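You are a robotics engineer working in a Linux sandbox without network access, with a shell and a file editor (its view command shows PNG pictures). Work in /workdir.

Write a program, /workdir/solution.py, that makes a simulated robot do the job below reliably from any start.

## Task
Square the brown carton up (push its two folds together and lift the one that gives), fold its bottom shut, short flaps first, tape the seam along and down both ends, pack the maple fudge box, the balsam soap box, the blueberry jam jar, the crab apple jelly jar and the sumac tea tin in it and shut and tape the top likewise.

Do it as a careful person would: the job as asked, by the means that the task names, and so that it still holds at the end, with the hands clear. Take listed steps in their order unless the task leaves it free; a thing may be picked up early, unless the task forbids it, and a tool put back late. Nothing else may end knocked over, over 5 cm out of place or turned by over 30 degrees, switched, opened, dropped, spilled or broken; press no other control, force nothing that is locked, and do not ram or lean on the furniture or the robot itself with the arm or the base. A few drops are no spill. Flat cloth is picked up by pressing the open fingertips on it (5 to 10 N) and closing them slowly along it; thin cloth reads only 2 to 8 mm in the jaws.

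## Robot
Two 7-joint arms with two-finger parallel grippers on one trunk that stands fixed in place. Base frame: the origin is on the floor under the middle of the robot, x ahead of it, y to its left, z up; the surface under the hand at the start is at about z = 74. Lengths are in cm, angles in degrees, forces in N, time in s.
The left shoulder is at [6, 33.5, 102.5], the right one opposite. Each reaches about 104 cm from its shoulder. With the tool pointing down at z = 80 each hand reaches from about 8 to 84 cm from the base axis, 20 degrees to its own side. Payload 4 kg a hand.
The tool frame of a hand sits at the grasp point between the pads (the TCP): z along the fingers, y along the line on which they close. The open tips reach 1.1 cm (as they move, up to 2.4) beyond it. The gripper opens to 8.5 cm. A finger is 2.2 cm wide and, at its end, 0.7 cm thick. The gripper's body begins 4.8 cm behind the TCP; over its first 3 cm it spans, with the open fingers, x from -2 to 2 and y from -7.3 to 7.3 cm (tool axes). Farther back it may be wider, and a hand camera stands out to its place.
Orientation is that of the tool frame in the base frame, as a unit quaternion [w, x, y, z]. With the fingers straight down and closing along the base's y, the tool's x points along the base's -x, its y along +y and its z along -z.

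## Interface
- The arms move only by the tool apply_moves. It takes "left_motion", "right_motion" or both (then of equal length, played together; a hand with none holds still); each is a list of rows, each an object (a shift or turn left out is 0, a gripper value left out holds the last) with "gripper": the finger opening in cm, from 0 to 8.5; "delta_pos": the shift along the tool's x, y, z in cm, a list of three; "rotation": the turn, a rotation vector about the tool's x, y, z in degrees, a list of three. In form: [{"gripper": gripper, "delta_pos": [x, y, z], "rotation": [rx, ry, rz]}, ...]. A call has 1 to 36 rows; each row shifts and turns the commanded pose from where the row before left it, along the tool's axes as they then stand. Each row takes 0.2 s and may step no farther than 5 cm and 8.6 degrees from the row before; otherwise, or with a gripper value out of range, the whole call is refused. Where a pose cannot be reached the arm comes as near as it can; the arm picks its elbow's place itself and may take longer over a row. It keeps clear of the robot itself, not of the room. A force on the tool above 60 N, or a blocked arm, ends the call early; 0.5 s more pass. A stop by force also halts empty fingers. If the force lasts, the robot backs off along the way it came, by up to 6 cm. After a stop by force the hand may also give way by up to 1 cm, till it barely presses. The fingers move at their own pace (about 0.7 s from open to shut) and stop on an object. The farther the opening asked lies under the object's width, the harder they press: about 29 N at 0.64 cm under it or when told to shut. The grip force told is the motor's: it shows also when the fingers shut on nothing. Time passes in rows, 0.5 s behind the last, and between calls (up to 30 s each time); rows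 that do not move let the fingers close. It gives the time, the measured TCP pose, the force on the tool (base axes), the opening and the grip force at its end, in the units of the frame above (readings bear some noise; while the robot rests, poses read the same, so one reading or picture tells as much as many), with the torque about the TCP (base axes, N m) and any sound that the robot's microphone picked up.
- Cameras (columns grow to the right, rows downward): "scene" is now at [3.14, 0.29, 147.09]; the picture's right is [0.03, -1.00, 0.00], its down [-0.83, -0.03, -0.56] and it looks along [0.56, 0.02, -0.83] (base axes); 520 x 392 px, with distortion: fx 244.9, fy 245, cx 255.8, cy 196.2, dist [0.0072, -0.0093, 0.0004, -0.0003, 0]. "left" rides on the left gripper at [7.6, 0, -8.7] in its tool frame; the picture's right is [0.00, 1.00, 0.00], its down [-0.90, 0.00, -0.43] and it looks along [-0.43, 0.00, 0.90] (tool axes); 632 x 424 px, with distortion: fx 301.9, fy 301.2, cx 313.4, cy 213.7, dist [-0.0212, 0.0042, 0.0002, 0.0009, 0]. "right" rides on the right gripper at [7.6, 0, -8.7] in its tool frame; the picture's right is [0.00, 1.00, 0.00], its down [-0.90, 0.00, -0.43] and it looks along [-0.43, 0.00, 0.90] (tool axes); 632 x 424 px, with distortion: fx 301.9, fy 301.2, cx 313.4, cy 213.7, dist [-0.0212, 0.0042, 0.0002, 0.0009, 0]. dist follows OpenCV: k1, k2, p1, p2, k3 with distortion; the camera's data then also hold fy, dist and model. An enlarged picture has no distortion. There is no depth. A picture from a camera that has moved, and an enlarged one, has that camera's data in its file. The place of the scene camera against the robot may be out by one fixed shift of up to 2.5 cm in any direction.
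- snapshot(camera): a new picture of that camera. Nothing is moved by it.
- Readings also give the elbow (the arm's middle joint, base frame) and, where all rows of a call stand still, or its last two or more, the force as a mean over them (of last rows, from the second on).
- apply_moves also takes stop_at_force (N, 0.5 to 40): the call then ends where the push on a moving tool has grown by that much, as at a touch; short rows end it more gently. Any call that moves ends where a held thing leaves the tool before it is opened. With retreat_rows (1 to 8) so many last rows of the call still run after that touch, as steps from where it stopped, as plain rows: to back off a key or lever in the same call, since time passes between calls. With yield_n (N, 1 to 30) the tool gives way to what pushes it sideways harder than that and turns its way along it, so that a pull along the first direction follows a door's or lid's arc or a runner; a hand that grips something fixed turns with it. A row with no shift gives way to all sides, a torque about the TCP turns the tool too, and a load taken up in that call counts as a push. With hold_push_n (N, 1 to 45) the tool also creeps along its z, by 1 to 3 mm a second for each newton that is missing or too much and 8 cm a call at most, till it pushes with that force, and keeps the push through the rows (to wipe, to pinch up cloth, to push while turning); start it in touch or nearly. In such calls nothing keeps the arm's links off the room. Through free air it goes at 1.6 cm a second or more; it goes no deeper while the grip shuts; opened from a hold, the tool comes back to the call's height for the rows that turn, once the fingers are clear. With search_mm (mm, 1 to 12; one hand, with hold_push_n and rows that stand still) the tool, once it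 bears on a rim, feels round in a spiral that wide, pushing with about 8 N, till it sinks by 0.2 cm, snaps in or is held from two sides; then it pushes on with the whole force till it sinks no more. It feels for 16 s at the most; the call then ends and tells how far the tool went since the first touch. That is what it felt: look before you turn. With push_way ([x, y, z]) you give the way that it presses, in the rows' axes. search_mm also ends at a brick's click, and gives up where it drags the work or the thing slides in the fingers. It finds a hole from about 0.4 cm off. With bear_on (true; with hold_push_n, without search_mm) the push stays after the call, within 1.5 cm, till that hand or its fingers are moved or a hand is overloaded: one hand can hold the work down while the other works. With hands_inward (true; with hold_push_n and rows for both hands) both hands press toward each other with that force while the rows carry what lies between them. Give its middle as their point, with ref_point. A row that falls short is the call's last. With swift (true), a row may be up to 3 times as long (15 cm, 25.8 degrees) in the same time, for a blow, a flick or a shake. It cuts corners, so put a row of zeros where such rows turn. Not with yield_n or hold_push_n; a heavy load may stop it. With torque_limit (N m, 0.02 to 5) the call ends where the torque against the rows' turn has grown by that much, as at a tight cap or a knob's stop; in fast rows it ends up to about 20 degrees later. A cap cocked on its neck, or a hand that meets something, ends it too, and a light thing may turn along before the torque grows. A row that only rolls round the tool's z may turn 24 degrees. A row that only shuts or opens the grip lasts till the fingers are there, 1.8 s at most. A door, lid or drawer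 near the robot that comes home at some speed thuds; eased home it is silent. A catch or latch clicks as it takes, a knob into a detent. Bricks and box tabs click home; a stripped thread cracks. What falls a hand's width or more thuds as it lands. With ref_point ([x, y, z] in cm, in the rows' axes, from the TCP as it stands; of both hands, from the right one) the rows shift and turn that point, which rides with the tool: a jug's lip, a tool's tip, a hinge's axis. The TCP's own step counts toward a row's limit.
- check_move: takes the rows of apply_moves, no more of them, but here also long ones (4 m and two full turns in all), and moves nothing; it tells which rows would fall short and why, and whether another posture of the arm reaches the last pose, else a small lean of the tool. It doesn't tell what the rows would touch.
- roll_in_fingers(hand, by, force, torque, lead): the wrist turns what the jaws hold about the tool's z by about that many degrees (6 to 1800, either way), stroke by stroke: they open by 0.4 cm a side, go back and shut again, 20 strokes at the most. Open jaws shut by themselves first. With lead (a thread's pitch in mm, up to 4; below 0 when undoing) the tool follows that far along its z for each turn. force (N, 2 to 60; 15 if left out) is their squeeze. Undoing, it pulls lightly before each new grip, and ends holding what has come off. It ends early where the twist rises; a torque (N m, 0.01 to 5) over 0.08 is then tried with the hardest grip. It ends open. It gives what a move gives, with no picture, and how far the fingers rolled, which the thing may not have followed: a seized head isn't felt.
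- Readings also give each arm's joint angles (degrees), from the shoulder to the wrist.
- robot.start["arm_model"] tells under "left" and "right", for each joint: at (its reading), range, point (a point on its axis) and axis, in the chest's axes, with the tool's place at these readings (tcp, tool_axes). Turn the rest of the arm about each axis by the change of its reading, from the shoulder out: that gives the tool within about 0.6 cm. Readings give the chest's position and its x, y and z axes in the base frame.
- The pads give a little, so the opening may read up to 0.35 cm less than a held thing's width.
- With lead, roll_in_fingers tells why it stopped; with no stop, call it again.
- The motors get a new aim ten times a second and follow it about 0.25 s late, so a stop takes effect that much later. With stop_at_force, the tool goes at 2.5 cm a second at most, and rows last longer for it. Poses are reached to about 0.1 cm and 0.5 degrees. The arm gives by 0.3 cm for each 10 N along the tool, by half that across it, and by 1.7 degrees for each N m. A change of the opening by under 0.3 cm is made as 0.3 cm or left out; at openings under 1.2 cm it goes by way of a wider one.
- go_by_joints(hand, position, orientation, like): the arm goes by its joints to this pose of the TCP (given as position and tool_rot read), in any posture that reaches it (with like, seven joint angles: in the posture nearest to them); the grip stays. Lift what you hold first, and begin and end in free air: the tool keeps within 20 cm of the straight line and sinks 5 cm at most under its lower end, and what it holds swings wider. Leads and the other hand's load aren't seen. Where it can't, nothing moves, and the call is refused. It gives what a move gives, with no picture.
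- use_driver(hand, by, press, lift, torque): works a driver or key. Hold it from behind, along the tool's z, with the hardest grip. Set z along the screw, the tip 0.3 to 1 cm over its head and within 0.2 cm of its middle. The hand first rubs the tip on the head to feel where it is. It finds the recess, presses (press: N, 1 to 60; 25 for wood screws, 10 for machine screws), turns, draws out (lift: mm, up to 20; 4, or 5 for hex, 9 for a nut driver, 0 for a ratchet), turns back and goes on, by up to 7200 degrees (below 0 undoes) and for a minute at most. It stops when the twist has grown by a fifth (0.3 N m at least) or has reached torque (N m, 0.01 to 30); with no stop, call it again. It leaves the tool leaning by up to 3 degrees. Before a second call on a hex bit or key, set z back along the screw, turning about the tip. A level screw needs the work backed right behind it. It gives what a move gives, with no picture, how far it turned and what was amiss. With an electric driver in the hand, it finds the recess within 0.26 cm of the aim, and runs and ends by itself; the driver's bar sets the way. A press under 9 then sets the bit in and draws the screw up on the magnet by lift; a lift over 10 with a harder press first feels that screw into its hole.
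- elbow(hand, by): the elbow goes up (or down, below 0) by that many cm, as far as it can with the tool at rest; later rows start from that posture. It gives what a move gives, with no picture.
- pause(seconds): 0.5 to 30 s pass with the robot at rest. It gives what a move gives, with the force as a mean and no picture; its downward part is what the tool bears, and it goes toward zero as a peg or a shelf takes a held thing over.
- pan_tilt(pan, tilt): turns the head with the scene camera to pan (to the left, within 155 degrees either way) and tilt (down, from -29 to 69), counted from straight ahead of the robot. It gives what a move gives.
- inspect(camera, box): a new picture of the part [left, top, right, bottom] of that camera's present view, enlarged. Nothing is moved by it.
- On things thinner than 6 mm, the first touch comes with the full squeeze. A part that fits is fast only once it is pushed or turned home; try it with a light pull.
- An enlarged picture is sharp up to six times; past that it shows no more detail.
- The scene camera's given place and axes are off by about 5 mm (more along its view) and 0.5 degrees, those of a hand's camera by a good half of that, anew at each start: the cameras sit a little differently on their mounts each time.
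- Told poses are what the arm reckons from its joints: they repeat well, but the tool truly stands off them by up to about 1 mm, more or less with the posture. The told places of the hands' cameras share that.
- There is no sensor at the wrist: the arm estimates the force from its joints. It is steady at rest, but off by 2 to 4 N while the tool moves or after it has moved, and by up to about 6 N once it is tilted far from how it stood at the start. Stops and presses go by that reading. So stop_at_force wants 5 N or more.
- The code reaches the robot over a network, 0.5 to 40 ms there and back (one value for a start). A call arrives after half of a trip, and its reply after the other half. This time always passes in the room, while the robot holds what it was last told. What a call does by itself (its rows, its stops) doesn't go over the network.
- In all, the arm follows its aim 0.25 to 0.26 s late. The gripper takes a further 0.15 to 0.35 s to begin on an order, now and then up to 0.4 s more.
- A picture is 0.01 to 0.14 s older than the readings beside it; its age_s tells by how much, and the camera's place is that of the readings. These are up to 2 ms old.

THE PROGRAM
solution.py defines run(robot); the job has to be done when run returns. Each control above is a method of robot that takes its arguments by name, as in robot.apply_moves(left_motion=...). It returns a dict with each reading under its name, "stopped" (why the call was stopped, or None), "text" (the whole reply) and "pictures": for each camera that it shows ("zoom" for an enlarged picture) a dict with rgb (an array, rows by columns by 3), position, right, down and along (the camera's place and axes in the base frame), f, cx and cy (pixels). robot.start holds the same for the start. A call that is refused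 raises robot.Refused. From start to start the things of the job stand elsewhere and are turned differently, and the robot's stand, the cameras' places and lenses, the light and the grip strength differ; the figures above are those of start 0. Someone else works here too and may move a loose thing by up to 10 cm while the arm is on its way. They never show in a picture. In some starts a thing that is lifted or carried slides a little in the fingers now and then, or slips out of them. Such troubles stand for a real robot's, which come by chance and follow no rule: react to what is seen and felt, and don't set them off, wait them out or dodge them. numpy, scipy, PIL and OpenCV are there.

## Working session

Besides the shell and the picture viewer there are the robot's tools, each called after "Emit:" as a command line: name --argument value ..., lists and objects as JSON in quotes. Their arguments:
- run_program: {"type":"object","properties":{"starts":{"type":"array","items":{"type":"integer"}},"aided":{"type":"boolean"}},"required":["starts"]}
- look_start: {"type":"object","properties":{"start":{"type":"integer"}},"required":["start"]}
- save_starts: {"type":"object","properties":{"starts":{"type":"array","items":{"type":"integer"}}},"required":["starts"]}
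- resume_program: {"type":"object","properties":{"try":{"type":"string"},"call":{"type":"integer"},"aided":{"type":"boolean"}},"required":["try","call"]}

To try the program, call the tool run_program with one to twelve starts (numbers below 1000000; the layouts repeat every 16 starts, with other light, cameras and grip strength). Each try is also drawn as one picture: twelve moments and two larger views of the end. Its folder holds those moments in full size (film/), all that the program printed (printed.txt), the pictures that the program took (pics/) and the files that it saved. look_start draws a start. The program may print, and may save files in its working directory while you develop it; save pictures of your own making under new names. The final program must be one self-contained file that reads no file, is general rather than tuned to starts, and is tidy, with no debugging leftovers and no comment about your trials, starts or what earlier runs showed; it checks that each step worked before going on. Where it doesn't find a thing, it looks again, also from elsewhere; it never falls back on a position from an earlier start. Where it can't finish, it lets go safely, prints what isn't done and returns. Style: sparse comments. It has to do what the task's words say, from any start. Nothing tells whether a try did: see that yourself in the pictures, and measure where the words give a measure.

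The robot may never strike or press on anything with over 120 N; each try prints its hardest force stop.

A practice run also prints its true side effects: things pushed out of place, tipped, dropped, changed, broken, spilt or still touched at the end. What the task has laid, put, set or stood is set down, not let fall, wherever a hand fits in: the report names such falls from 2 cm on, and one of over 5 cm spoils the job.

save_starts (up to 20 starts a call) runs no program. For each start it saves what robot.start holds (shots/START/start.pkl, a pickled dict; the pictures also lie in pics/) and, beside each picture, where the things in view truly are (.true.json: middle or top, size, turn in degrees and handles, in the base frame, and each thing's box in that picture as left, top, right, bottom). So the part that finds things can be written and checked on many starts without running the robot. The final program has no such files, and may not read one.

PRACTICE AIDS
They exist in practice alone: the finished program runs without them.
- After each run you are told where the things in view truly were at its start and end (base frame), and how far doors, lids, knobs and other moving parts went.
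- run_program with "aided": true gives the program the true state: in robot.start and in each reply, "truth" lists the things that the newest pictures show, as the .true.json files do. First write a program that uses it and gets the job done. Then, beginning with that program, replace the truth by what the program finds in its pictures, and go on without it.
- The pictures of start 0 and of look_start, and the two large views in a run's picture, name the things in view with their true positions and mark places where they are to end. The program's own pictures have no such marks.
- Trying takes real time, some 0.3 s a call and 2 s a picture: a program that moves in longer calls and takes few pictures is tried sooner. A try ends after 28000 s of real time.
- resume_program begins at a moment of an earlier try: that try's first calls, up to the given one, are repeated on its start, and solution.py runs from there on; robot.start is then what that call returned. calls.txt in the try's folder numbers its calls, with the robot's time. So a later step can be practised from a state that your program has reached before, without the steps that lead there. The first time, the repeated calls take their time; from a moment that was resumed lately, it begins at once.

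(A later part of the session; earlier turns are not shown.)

View /workdir/v/m.png

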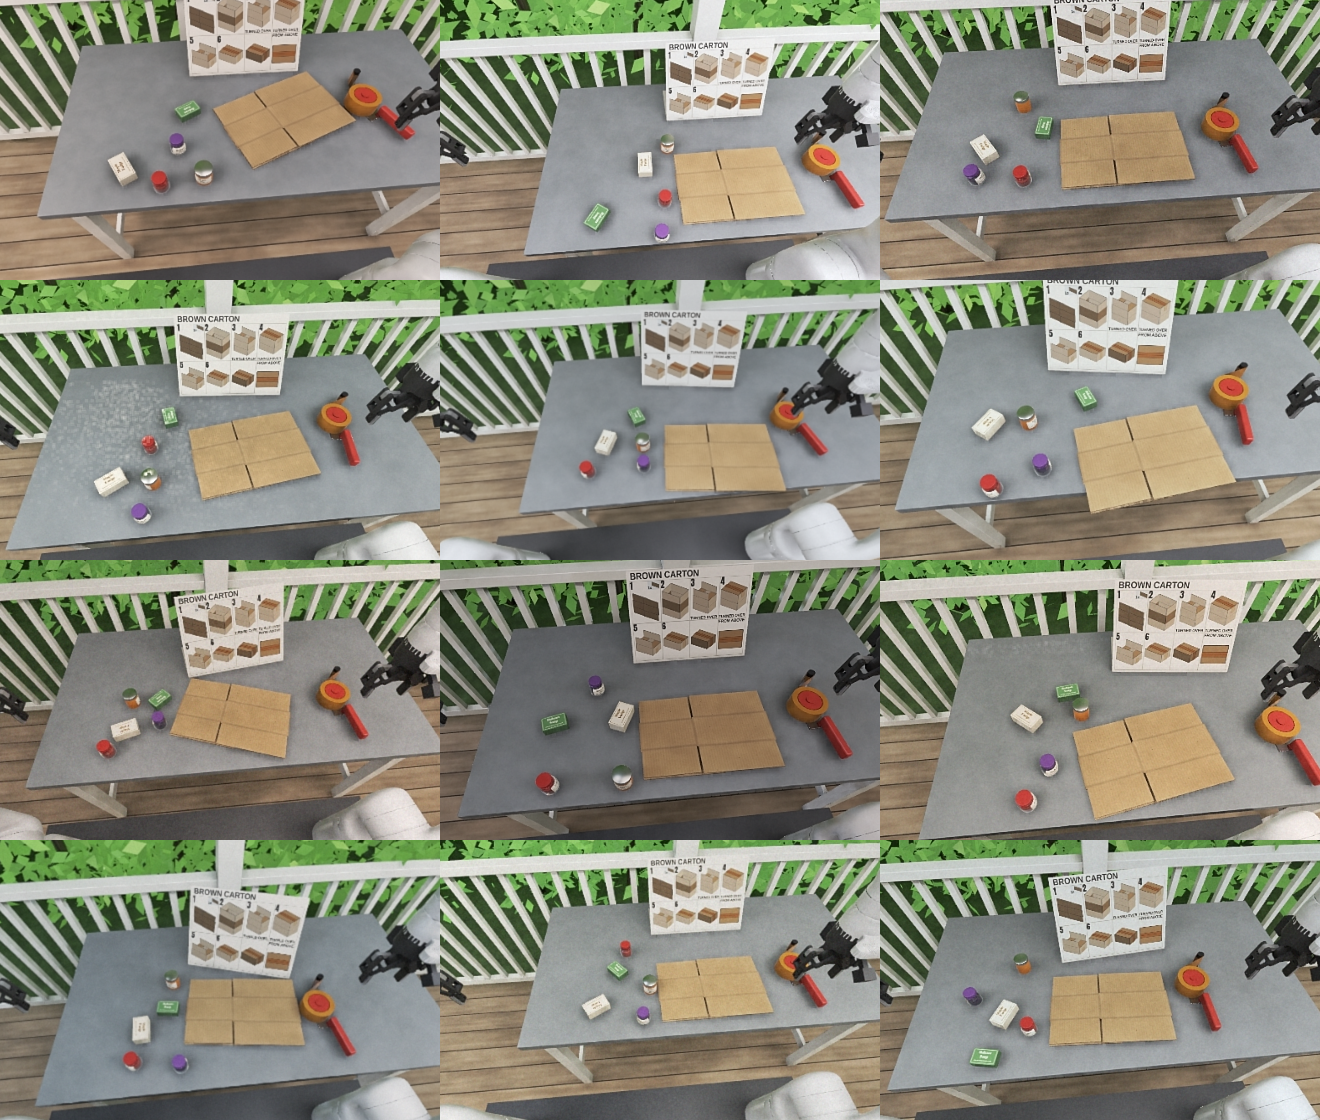

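```bash
cd /workdir && wc -l src/*.py && cat b.py
```

```text
## REAL PROGRAM in src/ (a_kin, b_hands, c_eyes, d_job; dev_*.py only for practice); build with ./b.sh; mock.py = offline reach check
work pose ridge (tape reach): x=clip(48,edge+15.5,foot-18); y=-10-1.5(x-46); yaw=19-2.2(x-46)
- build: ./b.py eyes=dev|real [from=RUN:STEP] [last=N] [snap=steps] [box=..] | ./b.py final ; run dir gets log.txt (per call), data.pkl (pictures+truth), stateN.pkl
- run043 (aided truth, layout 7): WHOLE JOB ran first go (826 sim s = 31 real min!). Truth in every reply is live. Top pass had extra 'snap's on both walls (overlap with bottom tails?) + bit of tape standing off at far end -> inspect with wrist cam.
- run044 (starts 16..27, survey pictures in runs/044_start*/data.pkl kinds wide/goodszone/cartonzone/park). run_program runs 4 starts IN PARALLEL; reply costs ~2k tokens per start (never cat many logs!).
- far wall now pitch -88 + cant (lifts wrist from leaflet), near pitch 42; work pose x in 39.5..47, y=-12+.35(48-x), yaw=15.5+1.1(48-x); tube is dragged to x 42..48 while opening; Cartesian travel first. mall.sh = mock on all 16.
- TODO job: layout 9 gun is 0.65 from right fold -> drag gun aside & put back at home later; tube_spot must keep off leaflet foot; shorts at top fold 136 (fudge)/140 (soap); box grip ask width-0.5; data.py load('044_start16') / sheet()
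  203 src/a_kin.py
  233 src/b_hands.py
  141 src/c_eyes.py
   18 src/collect.py
  623 src/d_job.py
   82 src/dev_eyes.py
   83 src/dev_run.py
 1383 total
#!/usr/bin/env python3
"""b.py [final] [eyes=dev|real] [from=RUN:STEP] [last=N] [snap=1,2] [box=l,t,r,b]"""
import sys,glob,pickle,base64,ast
o=dict(a.split('=') if '=' in a else (a,1) for a in sys.argv[1:])
rd=lambda f:open('src/'+f).read()
if 'final' in o: s=rd('a_kin.py')+rd('b_hands.py')+rd('c_eyes.py')+rd('d_job.py')
else:
    e=rd('dev_eyes.py') if o.get('eyes','real')=='dev' else rd('c_eyes.py')+rd('dev_check.py')
    s=rd('a_kin.py')+rd('b_hands.py')+e+rd('d_job.py')+rd('dev_run.py')
    state,first=None,0
    if 'from' in o:
        run,first=o['from'].split(':'); first=int(first); d=sorted(glob.glob(f'runs/{run}*'))[-1]
        raw=open(f'{d}/state{first}.pkl','rb').read(); state=base64.b64encode(raw).decode()
        print('resume',d,'call',pickle.loads(raw)['calls'])
    ints=lambda k:[int(x) for x in o[k].split(',')] if k in o else []
    s+=f"\n\nSTATE={state!r}\nFIRST,LAST={first},{int(o.get('last',99))}\nSNAP={ints('snap')}\nTRUTH={ints('truth')}\nBOX={ints('box')}\n"
ast.parse(s); open('solution.py','w').write(s)
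```

```bash
cd /workdir && cat src/a_kin.py src/b_hands.py
```

```text
"""Squares up a flat carton, shuts and tapes its bottom, packs five goods, shuts and tapes its top."""
import re

import cv2
import numpy as np
from scipy.spatial.transform import Rotation as Rot

A = np.array
X, Y, UP = np.eye(3)
HANDS = ('left', 'right')
SIDE = {'left': 1, 'right': -1}

TABLE = 74.0
# The carton: inside length and width, the height from flap hinge to flap hinge, the flaps and the card.
LONG, WIDE, TALL, FLAP, CARD = 24.0, 17.0, 10.2, 8.4, 0.33
HALF_LONG, HALF_WIDE = LONG / 2 + CARD, WIDE / 2 + CARD
ON_FLAPS, ON_BOTTOM = TABLE + FLAP + TALL + 0.1, TABLE + TALL + CARD / 2
# Length, width and height of the goods, in the order of packing.
GOODS = {'maple fudge box': (8.5, 5.0, 3.5), 'balsam soap box': (7.5, 4.8, 2.8), 'sumac tea tin': (5.1, 5.1, 6.2),
         'blueberry jam jar': (4.8, 4.8, 6.0), 'crab apple jelly jar': (4.8, 4.8, 6.0)}
# The tape gun, from the middle of its handle, x toward its nose and z up as it lies.
GUN_LEVEL = TABLE + 2.8
GUN_GRASP, GUN_HUB, GUN_ROLLER = A([4.6, 0, 0]), A([12.29, 2.62, 0]), A([22.94, -3.38, 0])
# How far the tape goes down the end walls.
TAIL = 6.3


class Trouble(Exception):
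    pass


def sind(a):
    return np.sin(np.radians(a))


def cosd(a):
    return np.cos(np.radians(a))


def norm(v):
    return np.linalg.norm(v, axis=-1)


def unit(v):
    v = A(v, float)
    return v / norm(v)[..., None]


def wrap(a, period=360):
    return (a + period / 2) % period - period / 2


def rot(axis, deg):
    return Rot.from_rotvec(unit(axis) * np.radians(deg)).as_matrix()


def rotvec(R):
    return Rot.from_matrix(R).as_rotvec()


def frame(yaw):
    return A([cosd(yaw), sind(yaw), 0]), A([-sind(yaw), cosd(yaw), 0])


class Spot:
    """Where a thing stands: its middle c, its yaw, and its level axes s (ahead) and l (to the left)."""

    def __init__(self, c, yaw):
        self.c, self.yaw = A(c, float), float(yaw)
        self.s, self.l = frame(yaw)

    def at(self, s=0, l=0, z=0):
        return self.c + self.s * s + self.l * l + UP * z

    def local(self, p):
        return (A(p) - self.c) @ rot(UP, self.yaw)

    def toward(self, other, t):
        return Spot(self.c + (other.c - self.c) * t, self.yaw + (other.yaw - self.yaw) * t)

    def near(self, other, cm, degrees):
        return norm((self.c - other.c)[:2]) < cm and abs(self.yaw - other.yaw) < degrees


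def at_height(p, z):
    return A([p[0], p[1], z])


def tool(z, x):
    """Tool axes with the fingers along z and the camera's side toward x."""
    z = unit(z)
    x = unit(x - z * (x @ z))
    return np.column_stack([x, np.cross(z, x), z])


def leaning(toward, deg):
    """Fingers down, the wrist leaning to the side that the camera is on."""
    return tool(-UP * cosd(deg) - toward * sind(deg), toward)


def tip_reach(gap):
    return 2.38 - 1.25 * (gap / 8.5) ** 2.4


def touching(p, n, R, gap):
    """The pose in which the fingertips rest at p on a surface with the normal n."""
    return p + n * (1.1 * abs(R[:, 0] @ n) + (gap / 2 + 0.7) * abs(R[:, 1] @ n)) - R[:, 2] * tip_reach(gap), R


def shifted(pose, by):
    return pose[0] + by, pose[1]


def between(a, b, t):
    return a[0] + (b[0] - a[0]) * t, a[1] @ Rot.from_rotvec(rotvec(a[1].T @ b[1]) * t).as_matrix()


def steps(a, b, step, turn):
    n = max(norm(b[0] - a[0]) / step, np.degrees(norm(rotvec(a[1].T @ b[1]))) / turn)
    return max(1, int(np.ceil(n - 1e-6)))


def densify(poses, step=6, turn=14):
    out = [poses[0]]
    for a, b in zip(poses, poses[1:]):
        n = steps(a, b, step, turn)
        out += [between(a, b, (k + 1) / n) for k in range(n)]
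    return out


class Arm:
    """Kinematics of one arm in the base frame, for many postures (rows of q, in radians) at once."""

    def __init__(self, start, hand):
        model = start['arm_model'][hand]
        chest, axes = A(start['chest position']), A(start['chest axes']).T
        self.side = SIDE[hand]
        self.at = np.radians(model['at'])
        self.low, self.high = np.radians(model['range']).T
        self.point = A(model['point']) @ axes.T + chest
        self.axis = unit(model['axis']) @ axes.T
        self.tcp = axes @ model['tcp'] + chest
        self.axes = axes @ A(model['tool_axes']).T
        self.cross = [np.cross(np.eye(3), a) for a in self.axis]

    def forward(self, q):
        R, t = np.tile(np.eye(3), (len(q), 1, 1)), np.zeros((len(q), 3))
        points, axes = np.empty((2, len(q), 7, 3))
        for i, angle in enumerate((q - self.at).T[:, :, None, None]):
            points[:, i], axes[:, i] = R @ self.point[i] + t, R @ self.axis[i]
            K = self.cross[i]
            R = R @ (np.eye(3) + np.sin(angle) * K + (1 - np.cos(angle)) * (K @ K))
            t = points[:, i] - R @ self.point[i]
        return R @ self.tcp + t, R @ self.axes, points, axes

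    def solve(self, pose, q, rounds):
        for _ in range(rounds):
            p, R, points, axes = self.forward(q)
            miss = np.hstack([(pose[0] - p) / 30, rotvec(pose[1] @ R.transpose(0, 2, 1))])
            size = norm(miss)
            if size.max() < 4e-3:
                break
            J = np.concatenate([np.cross(axes, p[:, None] - points) / 30, axes], axis=2)
            miss *= np.minimum(1, 0.5 / (size + 1e-9))[:, None]
            gain = np.linalg.solve(J.transpose(0, 2, 1) @ J + 2e-3 * np.eye(6), miss[..., None])
            q = np.clip(q + (J @ gain)[..., 0], self.low, self.high)
        return q, size < 1e-2

    def strain(self, q):
        """Grows near the joints' ends, the table, the robot's middle and a stretched wrist."""
        _, _, points, _ = self.forward(q)
        room = np.degrees(np.minimum(q - self.low, self.high - q))
        elbow, wrist = points[:, 3], points[:, 5]
        cost = 4 * np.sum(np.maximum(0, 1 - room / [25, 25, 25, 15, 25, 20, 25]) ** 2, axis=1)
        cost += (np.maximum(0, 112 - elbow[:, 2]) / 12) ** 2
        cost += (np.maximum(0, 22 - self.side * elbow[:, 1]) / 12) ** 2
        cost += (np.maximum(0, 22 - norm(wrist[:, :2])) / 5) ** 2
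        cost += np.maximum(0, 1 - np.abs(np.degrees(q[:, 5])) / 20) ** 2 * 2
        return cost + 0.05 * (q[:, 2] ** 2 + q[:, 4] ** 2) + 0.5 * (q[:, 1] < 0)

    def follow(self, poses, q):
        """The worst strain on the way through the poses, for each first posture."""
        worst = np.zeros(len(q))
        live = np.arange(len(q))
        for pose in densify(poses):
            q, ok = self.solve(pose, q, 6)
            worst[live[~ok]] = np.inf
            q, live = q[ok], live[ok]
            if not len(q):
                break
            worst[live] = np.maximum(worst[live], self.strain(q))
        return worst

    def postures(self, pose):
        seeds = [[q1, 40, q3, 80, q5, q6, 0] for q1 in (-70, -35, 0, 35, 70) for q3 in (-70, -35, 0, 35, 70)
                 for q5, q6 in ((0, 70), (80, 60), (-80, 60), (0, -50), (80, -60), (-80, -60))]
        q = np.radians(seeds)
        _, R, _, axes = self.forward(q)
        spin = np.arctan2(np.sum(np.cross(R[..., 0], pose[1][:, 0]) * axes[:, 6], axis=1), R[..., 0] @ pose[1][:, 0])
        q[:, 6] = np.clip(spin, self.low[6], self.high[6])
        q, ok = self.solve(pose, q, 30)
        q = q[ok]
        return q[np.unique(np.round(q / 0.3), axis=0, return_index=True)[1]]


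# Balls round a hand: x, y, z in tool axes and the radius.
HAND_BALLS = A([[0, 0, 0.5, 2], [0, 4, -0.3, 1.9], [0, -4, -0.3, 1.9], [0, 4.6, -5, 2.9], [0, -4.6, -5, 2.9],
                [0, 0, -11, 4.2], [8.2, 0, -9.8, 2.6], [4.5, 2, -15, 3.6], [4.5, -2, -15, 3.6],
                [-4.4, 0, -10, 2.3], [0, 0, -19, 4.5], [0, 0, -25, 4.7]])
BALL_RADII = np.r_[HAND_BALLS[:, 3], 5, 4.7, 4.7, 4.7, 6, 5, 5]
POSTS = (((6, 33.5), 107, 6), ((6, -33.5), 107, 6), ((0, 0), 150, 5))


class Hands:
    """Moves the hands through poses (position, axes) in the base frame, round the blocks that stand in the room."""

    def __init__(self, robot):
        self.robot = robot
        self.now = robot.start
        self.arm = {h: Arm(robot.start, h) for h in HANDS}
        self.aim = {h: self.pose(h) for h in HANDS}
        self.blocks = {}
        self.heard = ''
        self.random = np.random.default_rng(0)

    def pose(self, hand):
        w, x, y, z = self.now[hand + '_tool_rot']
        return A(self.now[hand + '_position']), Rot.from_quat([x, y, z, w]).as_matrix()

    def force(self, hand):
        return A(self.now[hand + '_force'])

    def torque(self, hand):
        return A(self.now[hand + '_torque'])

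    def gap(self, hand):
        return self.now[hand + '_finger_gap']

    def squeeze(self, hand):
        return self.now[hand + '_grip_force']

    def joints(self, hand):
        return np.radians(self.now[hand + '_joint angles'])

    def take(self, reply):
        self.now = reply
        self.heard += str(reply.get('heard') or '')

    def settle(self, *hands):
        self.aim.update({h: self.pose(h) for h in hands})

    def move(self, step=3.5, turn=8.0, grip=None, rest=0, laden=False, **options):
        """left and right are a pose or equally long lists of poses. False if the move was cut short."""
        paths = {h: options.pop(h) for h in HANDS if h in options}
        paths = {h: [p] if isinstance(p, tuple) else list(p) for h, p in paths.items()}
        grip = grip or {}
        dense = {h: [self.aim[h]] for h in HANDS if h in paths or h in grip}
        for i in range(max(map(len, paths.values()), default=0)):
            legs = {h: (dense[h][-1], paths[h][i] if h in paths else dense[h][-1]) for h in dense}
            n = max(steps(a, b, step, turn) for a, b in legs.values())
            for h, (a, b) in legs.items():
                dense[h] += [between(a, b, (k + 1) / n) for k in range(n)]
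        todo = {h: poses[1:] + poses[-1:] * rest for h, poses in dense.items()}
        first = next(iter(todo))
        false_alarms = 0
        while todo[first]:
            rows = {}
            for h in todo:
                poses = [self.aim[h]] + todo[h][:36]
                rows[h + '_motion'] = [{'delta_pos': (a[1].T @ (b[0] - a[0])).tolist(),
                                        'rotation': np.degrees(rotvec(a[1].T @ b[1])).tolist()}
                                       for a, b in zip(poses, poses[1:])]
                if h in grip:
                    rows[h + '_motion'][0]['gripper'] = float(grip[h])
            self.take(self.robot.apply_moves(**rows, **options))
            stopped = self.now['stopped']
            if not stopped and not any('out of reach' in key for key in self.now):
                self.aim.update({h: todo[h][:36][-1] for h in todo})
                todo = {h: todo[h][36:] for h in todo}
                continue
            self.settle(*(HANDS if stopped else todo))
            false_alarms += 1
            if laden or 'left the tool' not in (stopped or '') or false_alarms > 4:
                return False
            # Letting go of what a hand only pressed on counts as losing it: carry on from the row reached.
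            row = int(re.search(r'row (\d+)', stopped + ' row 1').group(1)) - 1
            todo = {h: todo[h][min(row, len(todo[h]) - 1):] for h in todo}
            n = max(steps(self.aim[h], todo[h][0], step, turn) for h in todo)
            todo = {h: [between(self.aim[h], todo[h][0], k / n) for k in range(1, n)] + todo[h] for h in todo}
        return True

    def go(self, **how):
        if not self.move(**how):
            raise Trouble('a move was cut short: %s' % (self.now['stopped'] or 'out of reach'))

    def grip(self, **gaps):
        self.move(grip=gaps, rest=1)

    def bear(self, hand, newtons):
        """Presses straight down and keeps pressing. Gives the height of the TCP."""
        way = self.aim[hand][1].T @ -UP
        self.move(**{hand: self.aim[hand]}, rest=5, hold_push_n=newtons, bear_on=True, push_way=way.tolist())
        self.settle(hand)
        return self.pose(hand)[0][2]

    def lift_off(self, hand, by=2.5):
        self.go(**{hand: shifted(self.pose(hand), UP * by)}, step=0.8)
        self.settle(hand)

    def balls(self, hand, q):
        p, R, points, _ = self.arm[hand].forward(q)
        shoulder, elbow, wrist = points[:, 1], points[:, 3], points[:, 5]
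        links = [wrist + (elbow - wrist) * t for t in (0, 0.25, 0.5, 0.75, 1)]
        links += [elbow + (shoulder - elbow) * t for t in (0.25, 0.5)]
        hand_balls = p[:, None] + HAND_BALLS[:, :3] @ R.transpose(0, 2, 1)
        return np.concatenate([hand_balls, np.stack(links, axis=1)], axis=1)

    def from_blocks(self, p):
        gaps = [np.full(np.shape(p)[:-1], 99.0)]
        for centre, axes, half in self.blocks.values():
            out = np.abs((p - centre) @ axes) - half
            gaps.append(norm(np.maximum(out, 0)) + np.minimum(out.max(axis=-1), 0))
        return np.min(gaps, axis=0)

    def clearance(self, hand, q):
        balls = self.balls(hand, q)
        gaps = [balls[..., 2] - TABLE - 6.5, self.from_blocks(balls)]
        for foot, top, radius in POSTS:
            gap = np.hypot(norm(balls[..., :2] - foot), np.maximum(balls[..., 2] - top, 0)) - radius
            gap[:, -2:] = 99
            gaps.append(gap)
        other = HANDS[1 - HANDS.index(hand)]
        others = self.balls(other, self.joints(other)[None])[0]
        gaps.append((norm(balls[:, :, None] - others) - BALL_RADII).min(axis=-1))
        return (np.min(gaps, axis=0) - BALL_RADII).min(axis=-1)

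    def rate(self, hand, poses):
        """The postures at the first pose from which all the poses can be reached, and their costs, best first."""
        arm, now = self.arm[hand], self.joints(hand)[None]
        near, ok = arm.solve(poses[0], now, 30)
        q = np.vstack([near[ok], arm.postures(poses[0])])
        if not len(q):
            return q, np.empty(0)
        cost = arm.follow(poses, q) + 0.06 * np.abs(q - now).sum(axis=1)
        order = np.argsort(cost)[:np.isfinite(cost).sum()]
        return q[order], cost[order]

    def cost(self, hand, poses):
        return min(self.rate(hand, poses)[1], default=np.inf)

    def route(self, hand, goal, direct):
        """Postures to go through by the joints, or None."""
        arm, start = self.arm[hand], self.joints(hand)
        at_start, at_goal = self.clearance(hand, A([start, goal]))
        t = np.linspace(0, 1, 25)

        def free(a, b, at_a, at_b):
            a, b = np.broadcast_arrays(np.atleast_2d(a), np.atleast_2d(b))
            q = a[:, None] + (b - a)[:, None] * t[:, None]
            wanted = np.minimum(3, np.minimum(at_a - 0.4 + 6 * t, at_b - 0.4 + 6 * (1 - t)))
            return (self.clearance(hand, q.reshape(-1, 7)).reshape(len(q), -1) >= wanted).all(axis=1)

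        if direct and free(start, goal, at_start, at_goal)[0]:
            return [goal]
        for spread in (0.15, 0.3, 0.5, 0.8):
            vias = start + (goal - start) * self.random.uniform(0, 1, (120, 1))
            vias = np.clip(vias + self.random.normal(0, spread, vias.shape), arm.low + 0.1, arm.high - 0.1)
            vias = vias[self.clearance(hand, vias) > 4]
            if len(vias):
                vias = vias[free(start, vias, at_start, 9)]
            if len(vias):
                vias = vias[free(vias, goal, 9, at_goal)]
            if len(vias):
                return [vias[np.argmin(norm(vias - start) + norm(vias - goal))], goal]
        return None

    def swing(self, hand, q, pose=None):
        p, R = pose or (part[0] for part in self.arm[hand].forward(q[None])[:2])
        x, y, z, w = Rot.from_matrix(R).as_quat().tolist()
        self.take(self.robot.go_by_joints(hand=hand, position=p.tolist(), orientation=[w, x, y, z],
                                          like=np.degrees(q).tolist()))
        self.settle(hand)
        if self.now['stopped']:
            raise Trouble('the %s arm met something on its way' % hand)

    def straight(self, hand, poses, strain):
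        """A clear way in straight lines to the first pose that strains the arm little more, or None."""
        arm, start, goal = self.arm[hand], self.aim[hand], poses[0]
        for level in (0, 100, 106):
            vias = [(at_height(p, max(level, p[2])), R) for p, R in (between(start, goal, t) for t in (0.15, 0.85))]
            way = densify([start] + vias * (level > 0) + [goal], 4.5, 8.4)
            q = [self.joints(hand)[None]]
            for pose in way[1:]:
                step, ok = arm.solve(pose, q[-1], 6)
                if not ok[0]:
                    break
                q.append(step)
            else:
                q = np.vstack(q)
                room, row = self.clearance(hand, q), np.arange(len(q))
                wanted = np.minimum(3, np.minimum(room[0] + row / 2, room[-1] + row[::-1] / 2) - 0.7)
                if (room >= wanted).all() and arm.strain(q[1:]).max() < max(3, arm.strain(q[:1])[0]) \
                        and arm.follow(poses, q[-1:])[0] < strain + 0.5:
                    return way[1:]
        return None

    def travel(self, hand, poses, gap=None):
        """Takes an empty hand to the first pose, in a posture from which it can go on through the others."""
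        if gap is not None and abs(gap - self.gap(hand)) > 0.3:
            self.grip(**{hand: gap})
        goals, costs = self.rate(hand, poses)
        way = len(goals) and self.straight(hand, poses, costs[0])
        if way and self.move(**{hand: way}, step=4.6, turn=8.5):
            return
        if way and self.now['stopped']:
            raise Trouble('the %s arm met something on its way' % hand)
        for attempt, goal in enumerate(np.repeat(goals[:4], 2, axis=0)):
            route = self.route(hand, goal, direct=attempt % 2 == 0)
            try:
                for i, b in enumerate(route or []):
                    a = self.joints(hand)
                    n = max(1, int(np.ceil(np.max(np.abs(b - a) / np.radians([50] * 4 + [70, 60, 200])))))
                    for k in range(1, n + 1):
                        self.swing(hand, a + (b - a) * k / n, poses[0] if (i, k) == (len(route) - 1, n) else None)
            except self.robot.Refused:
                continue
            if route:
                return
        raise Trouble('the %s hand finds no way to its work' % hand)

    def park(self, *hands):
        for hand in hands:
            p = A([34, SIDE[hand] * 45, 103.0])
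            if norm(self.pose(hand)[0] - p) > 2:
                x = self.aim[hand][1][:, 0]
                self.travel(hand, [(p, leaning(unit(at_height(x, 0) - 0.3 * X), 0))])
```

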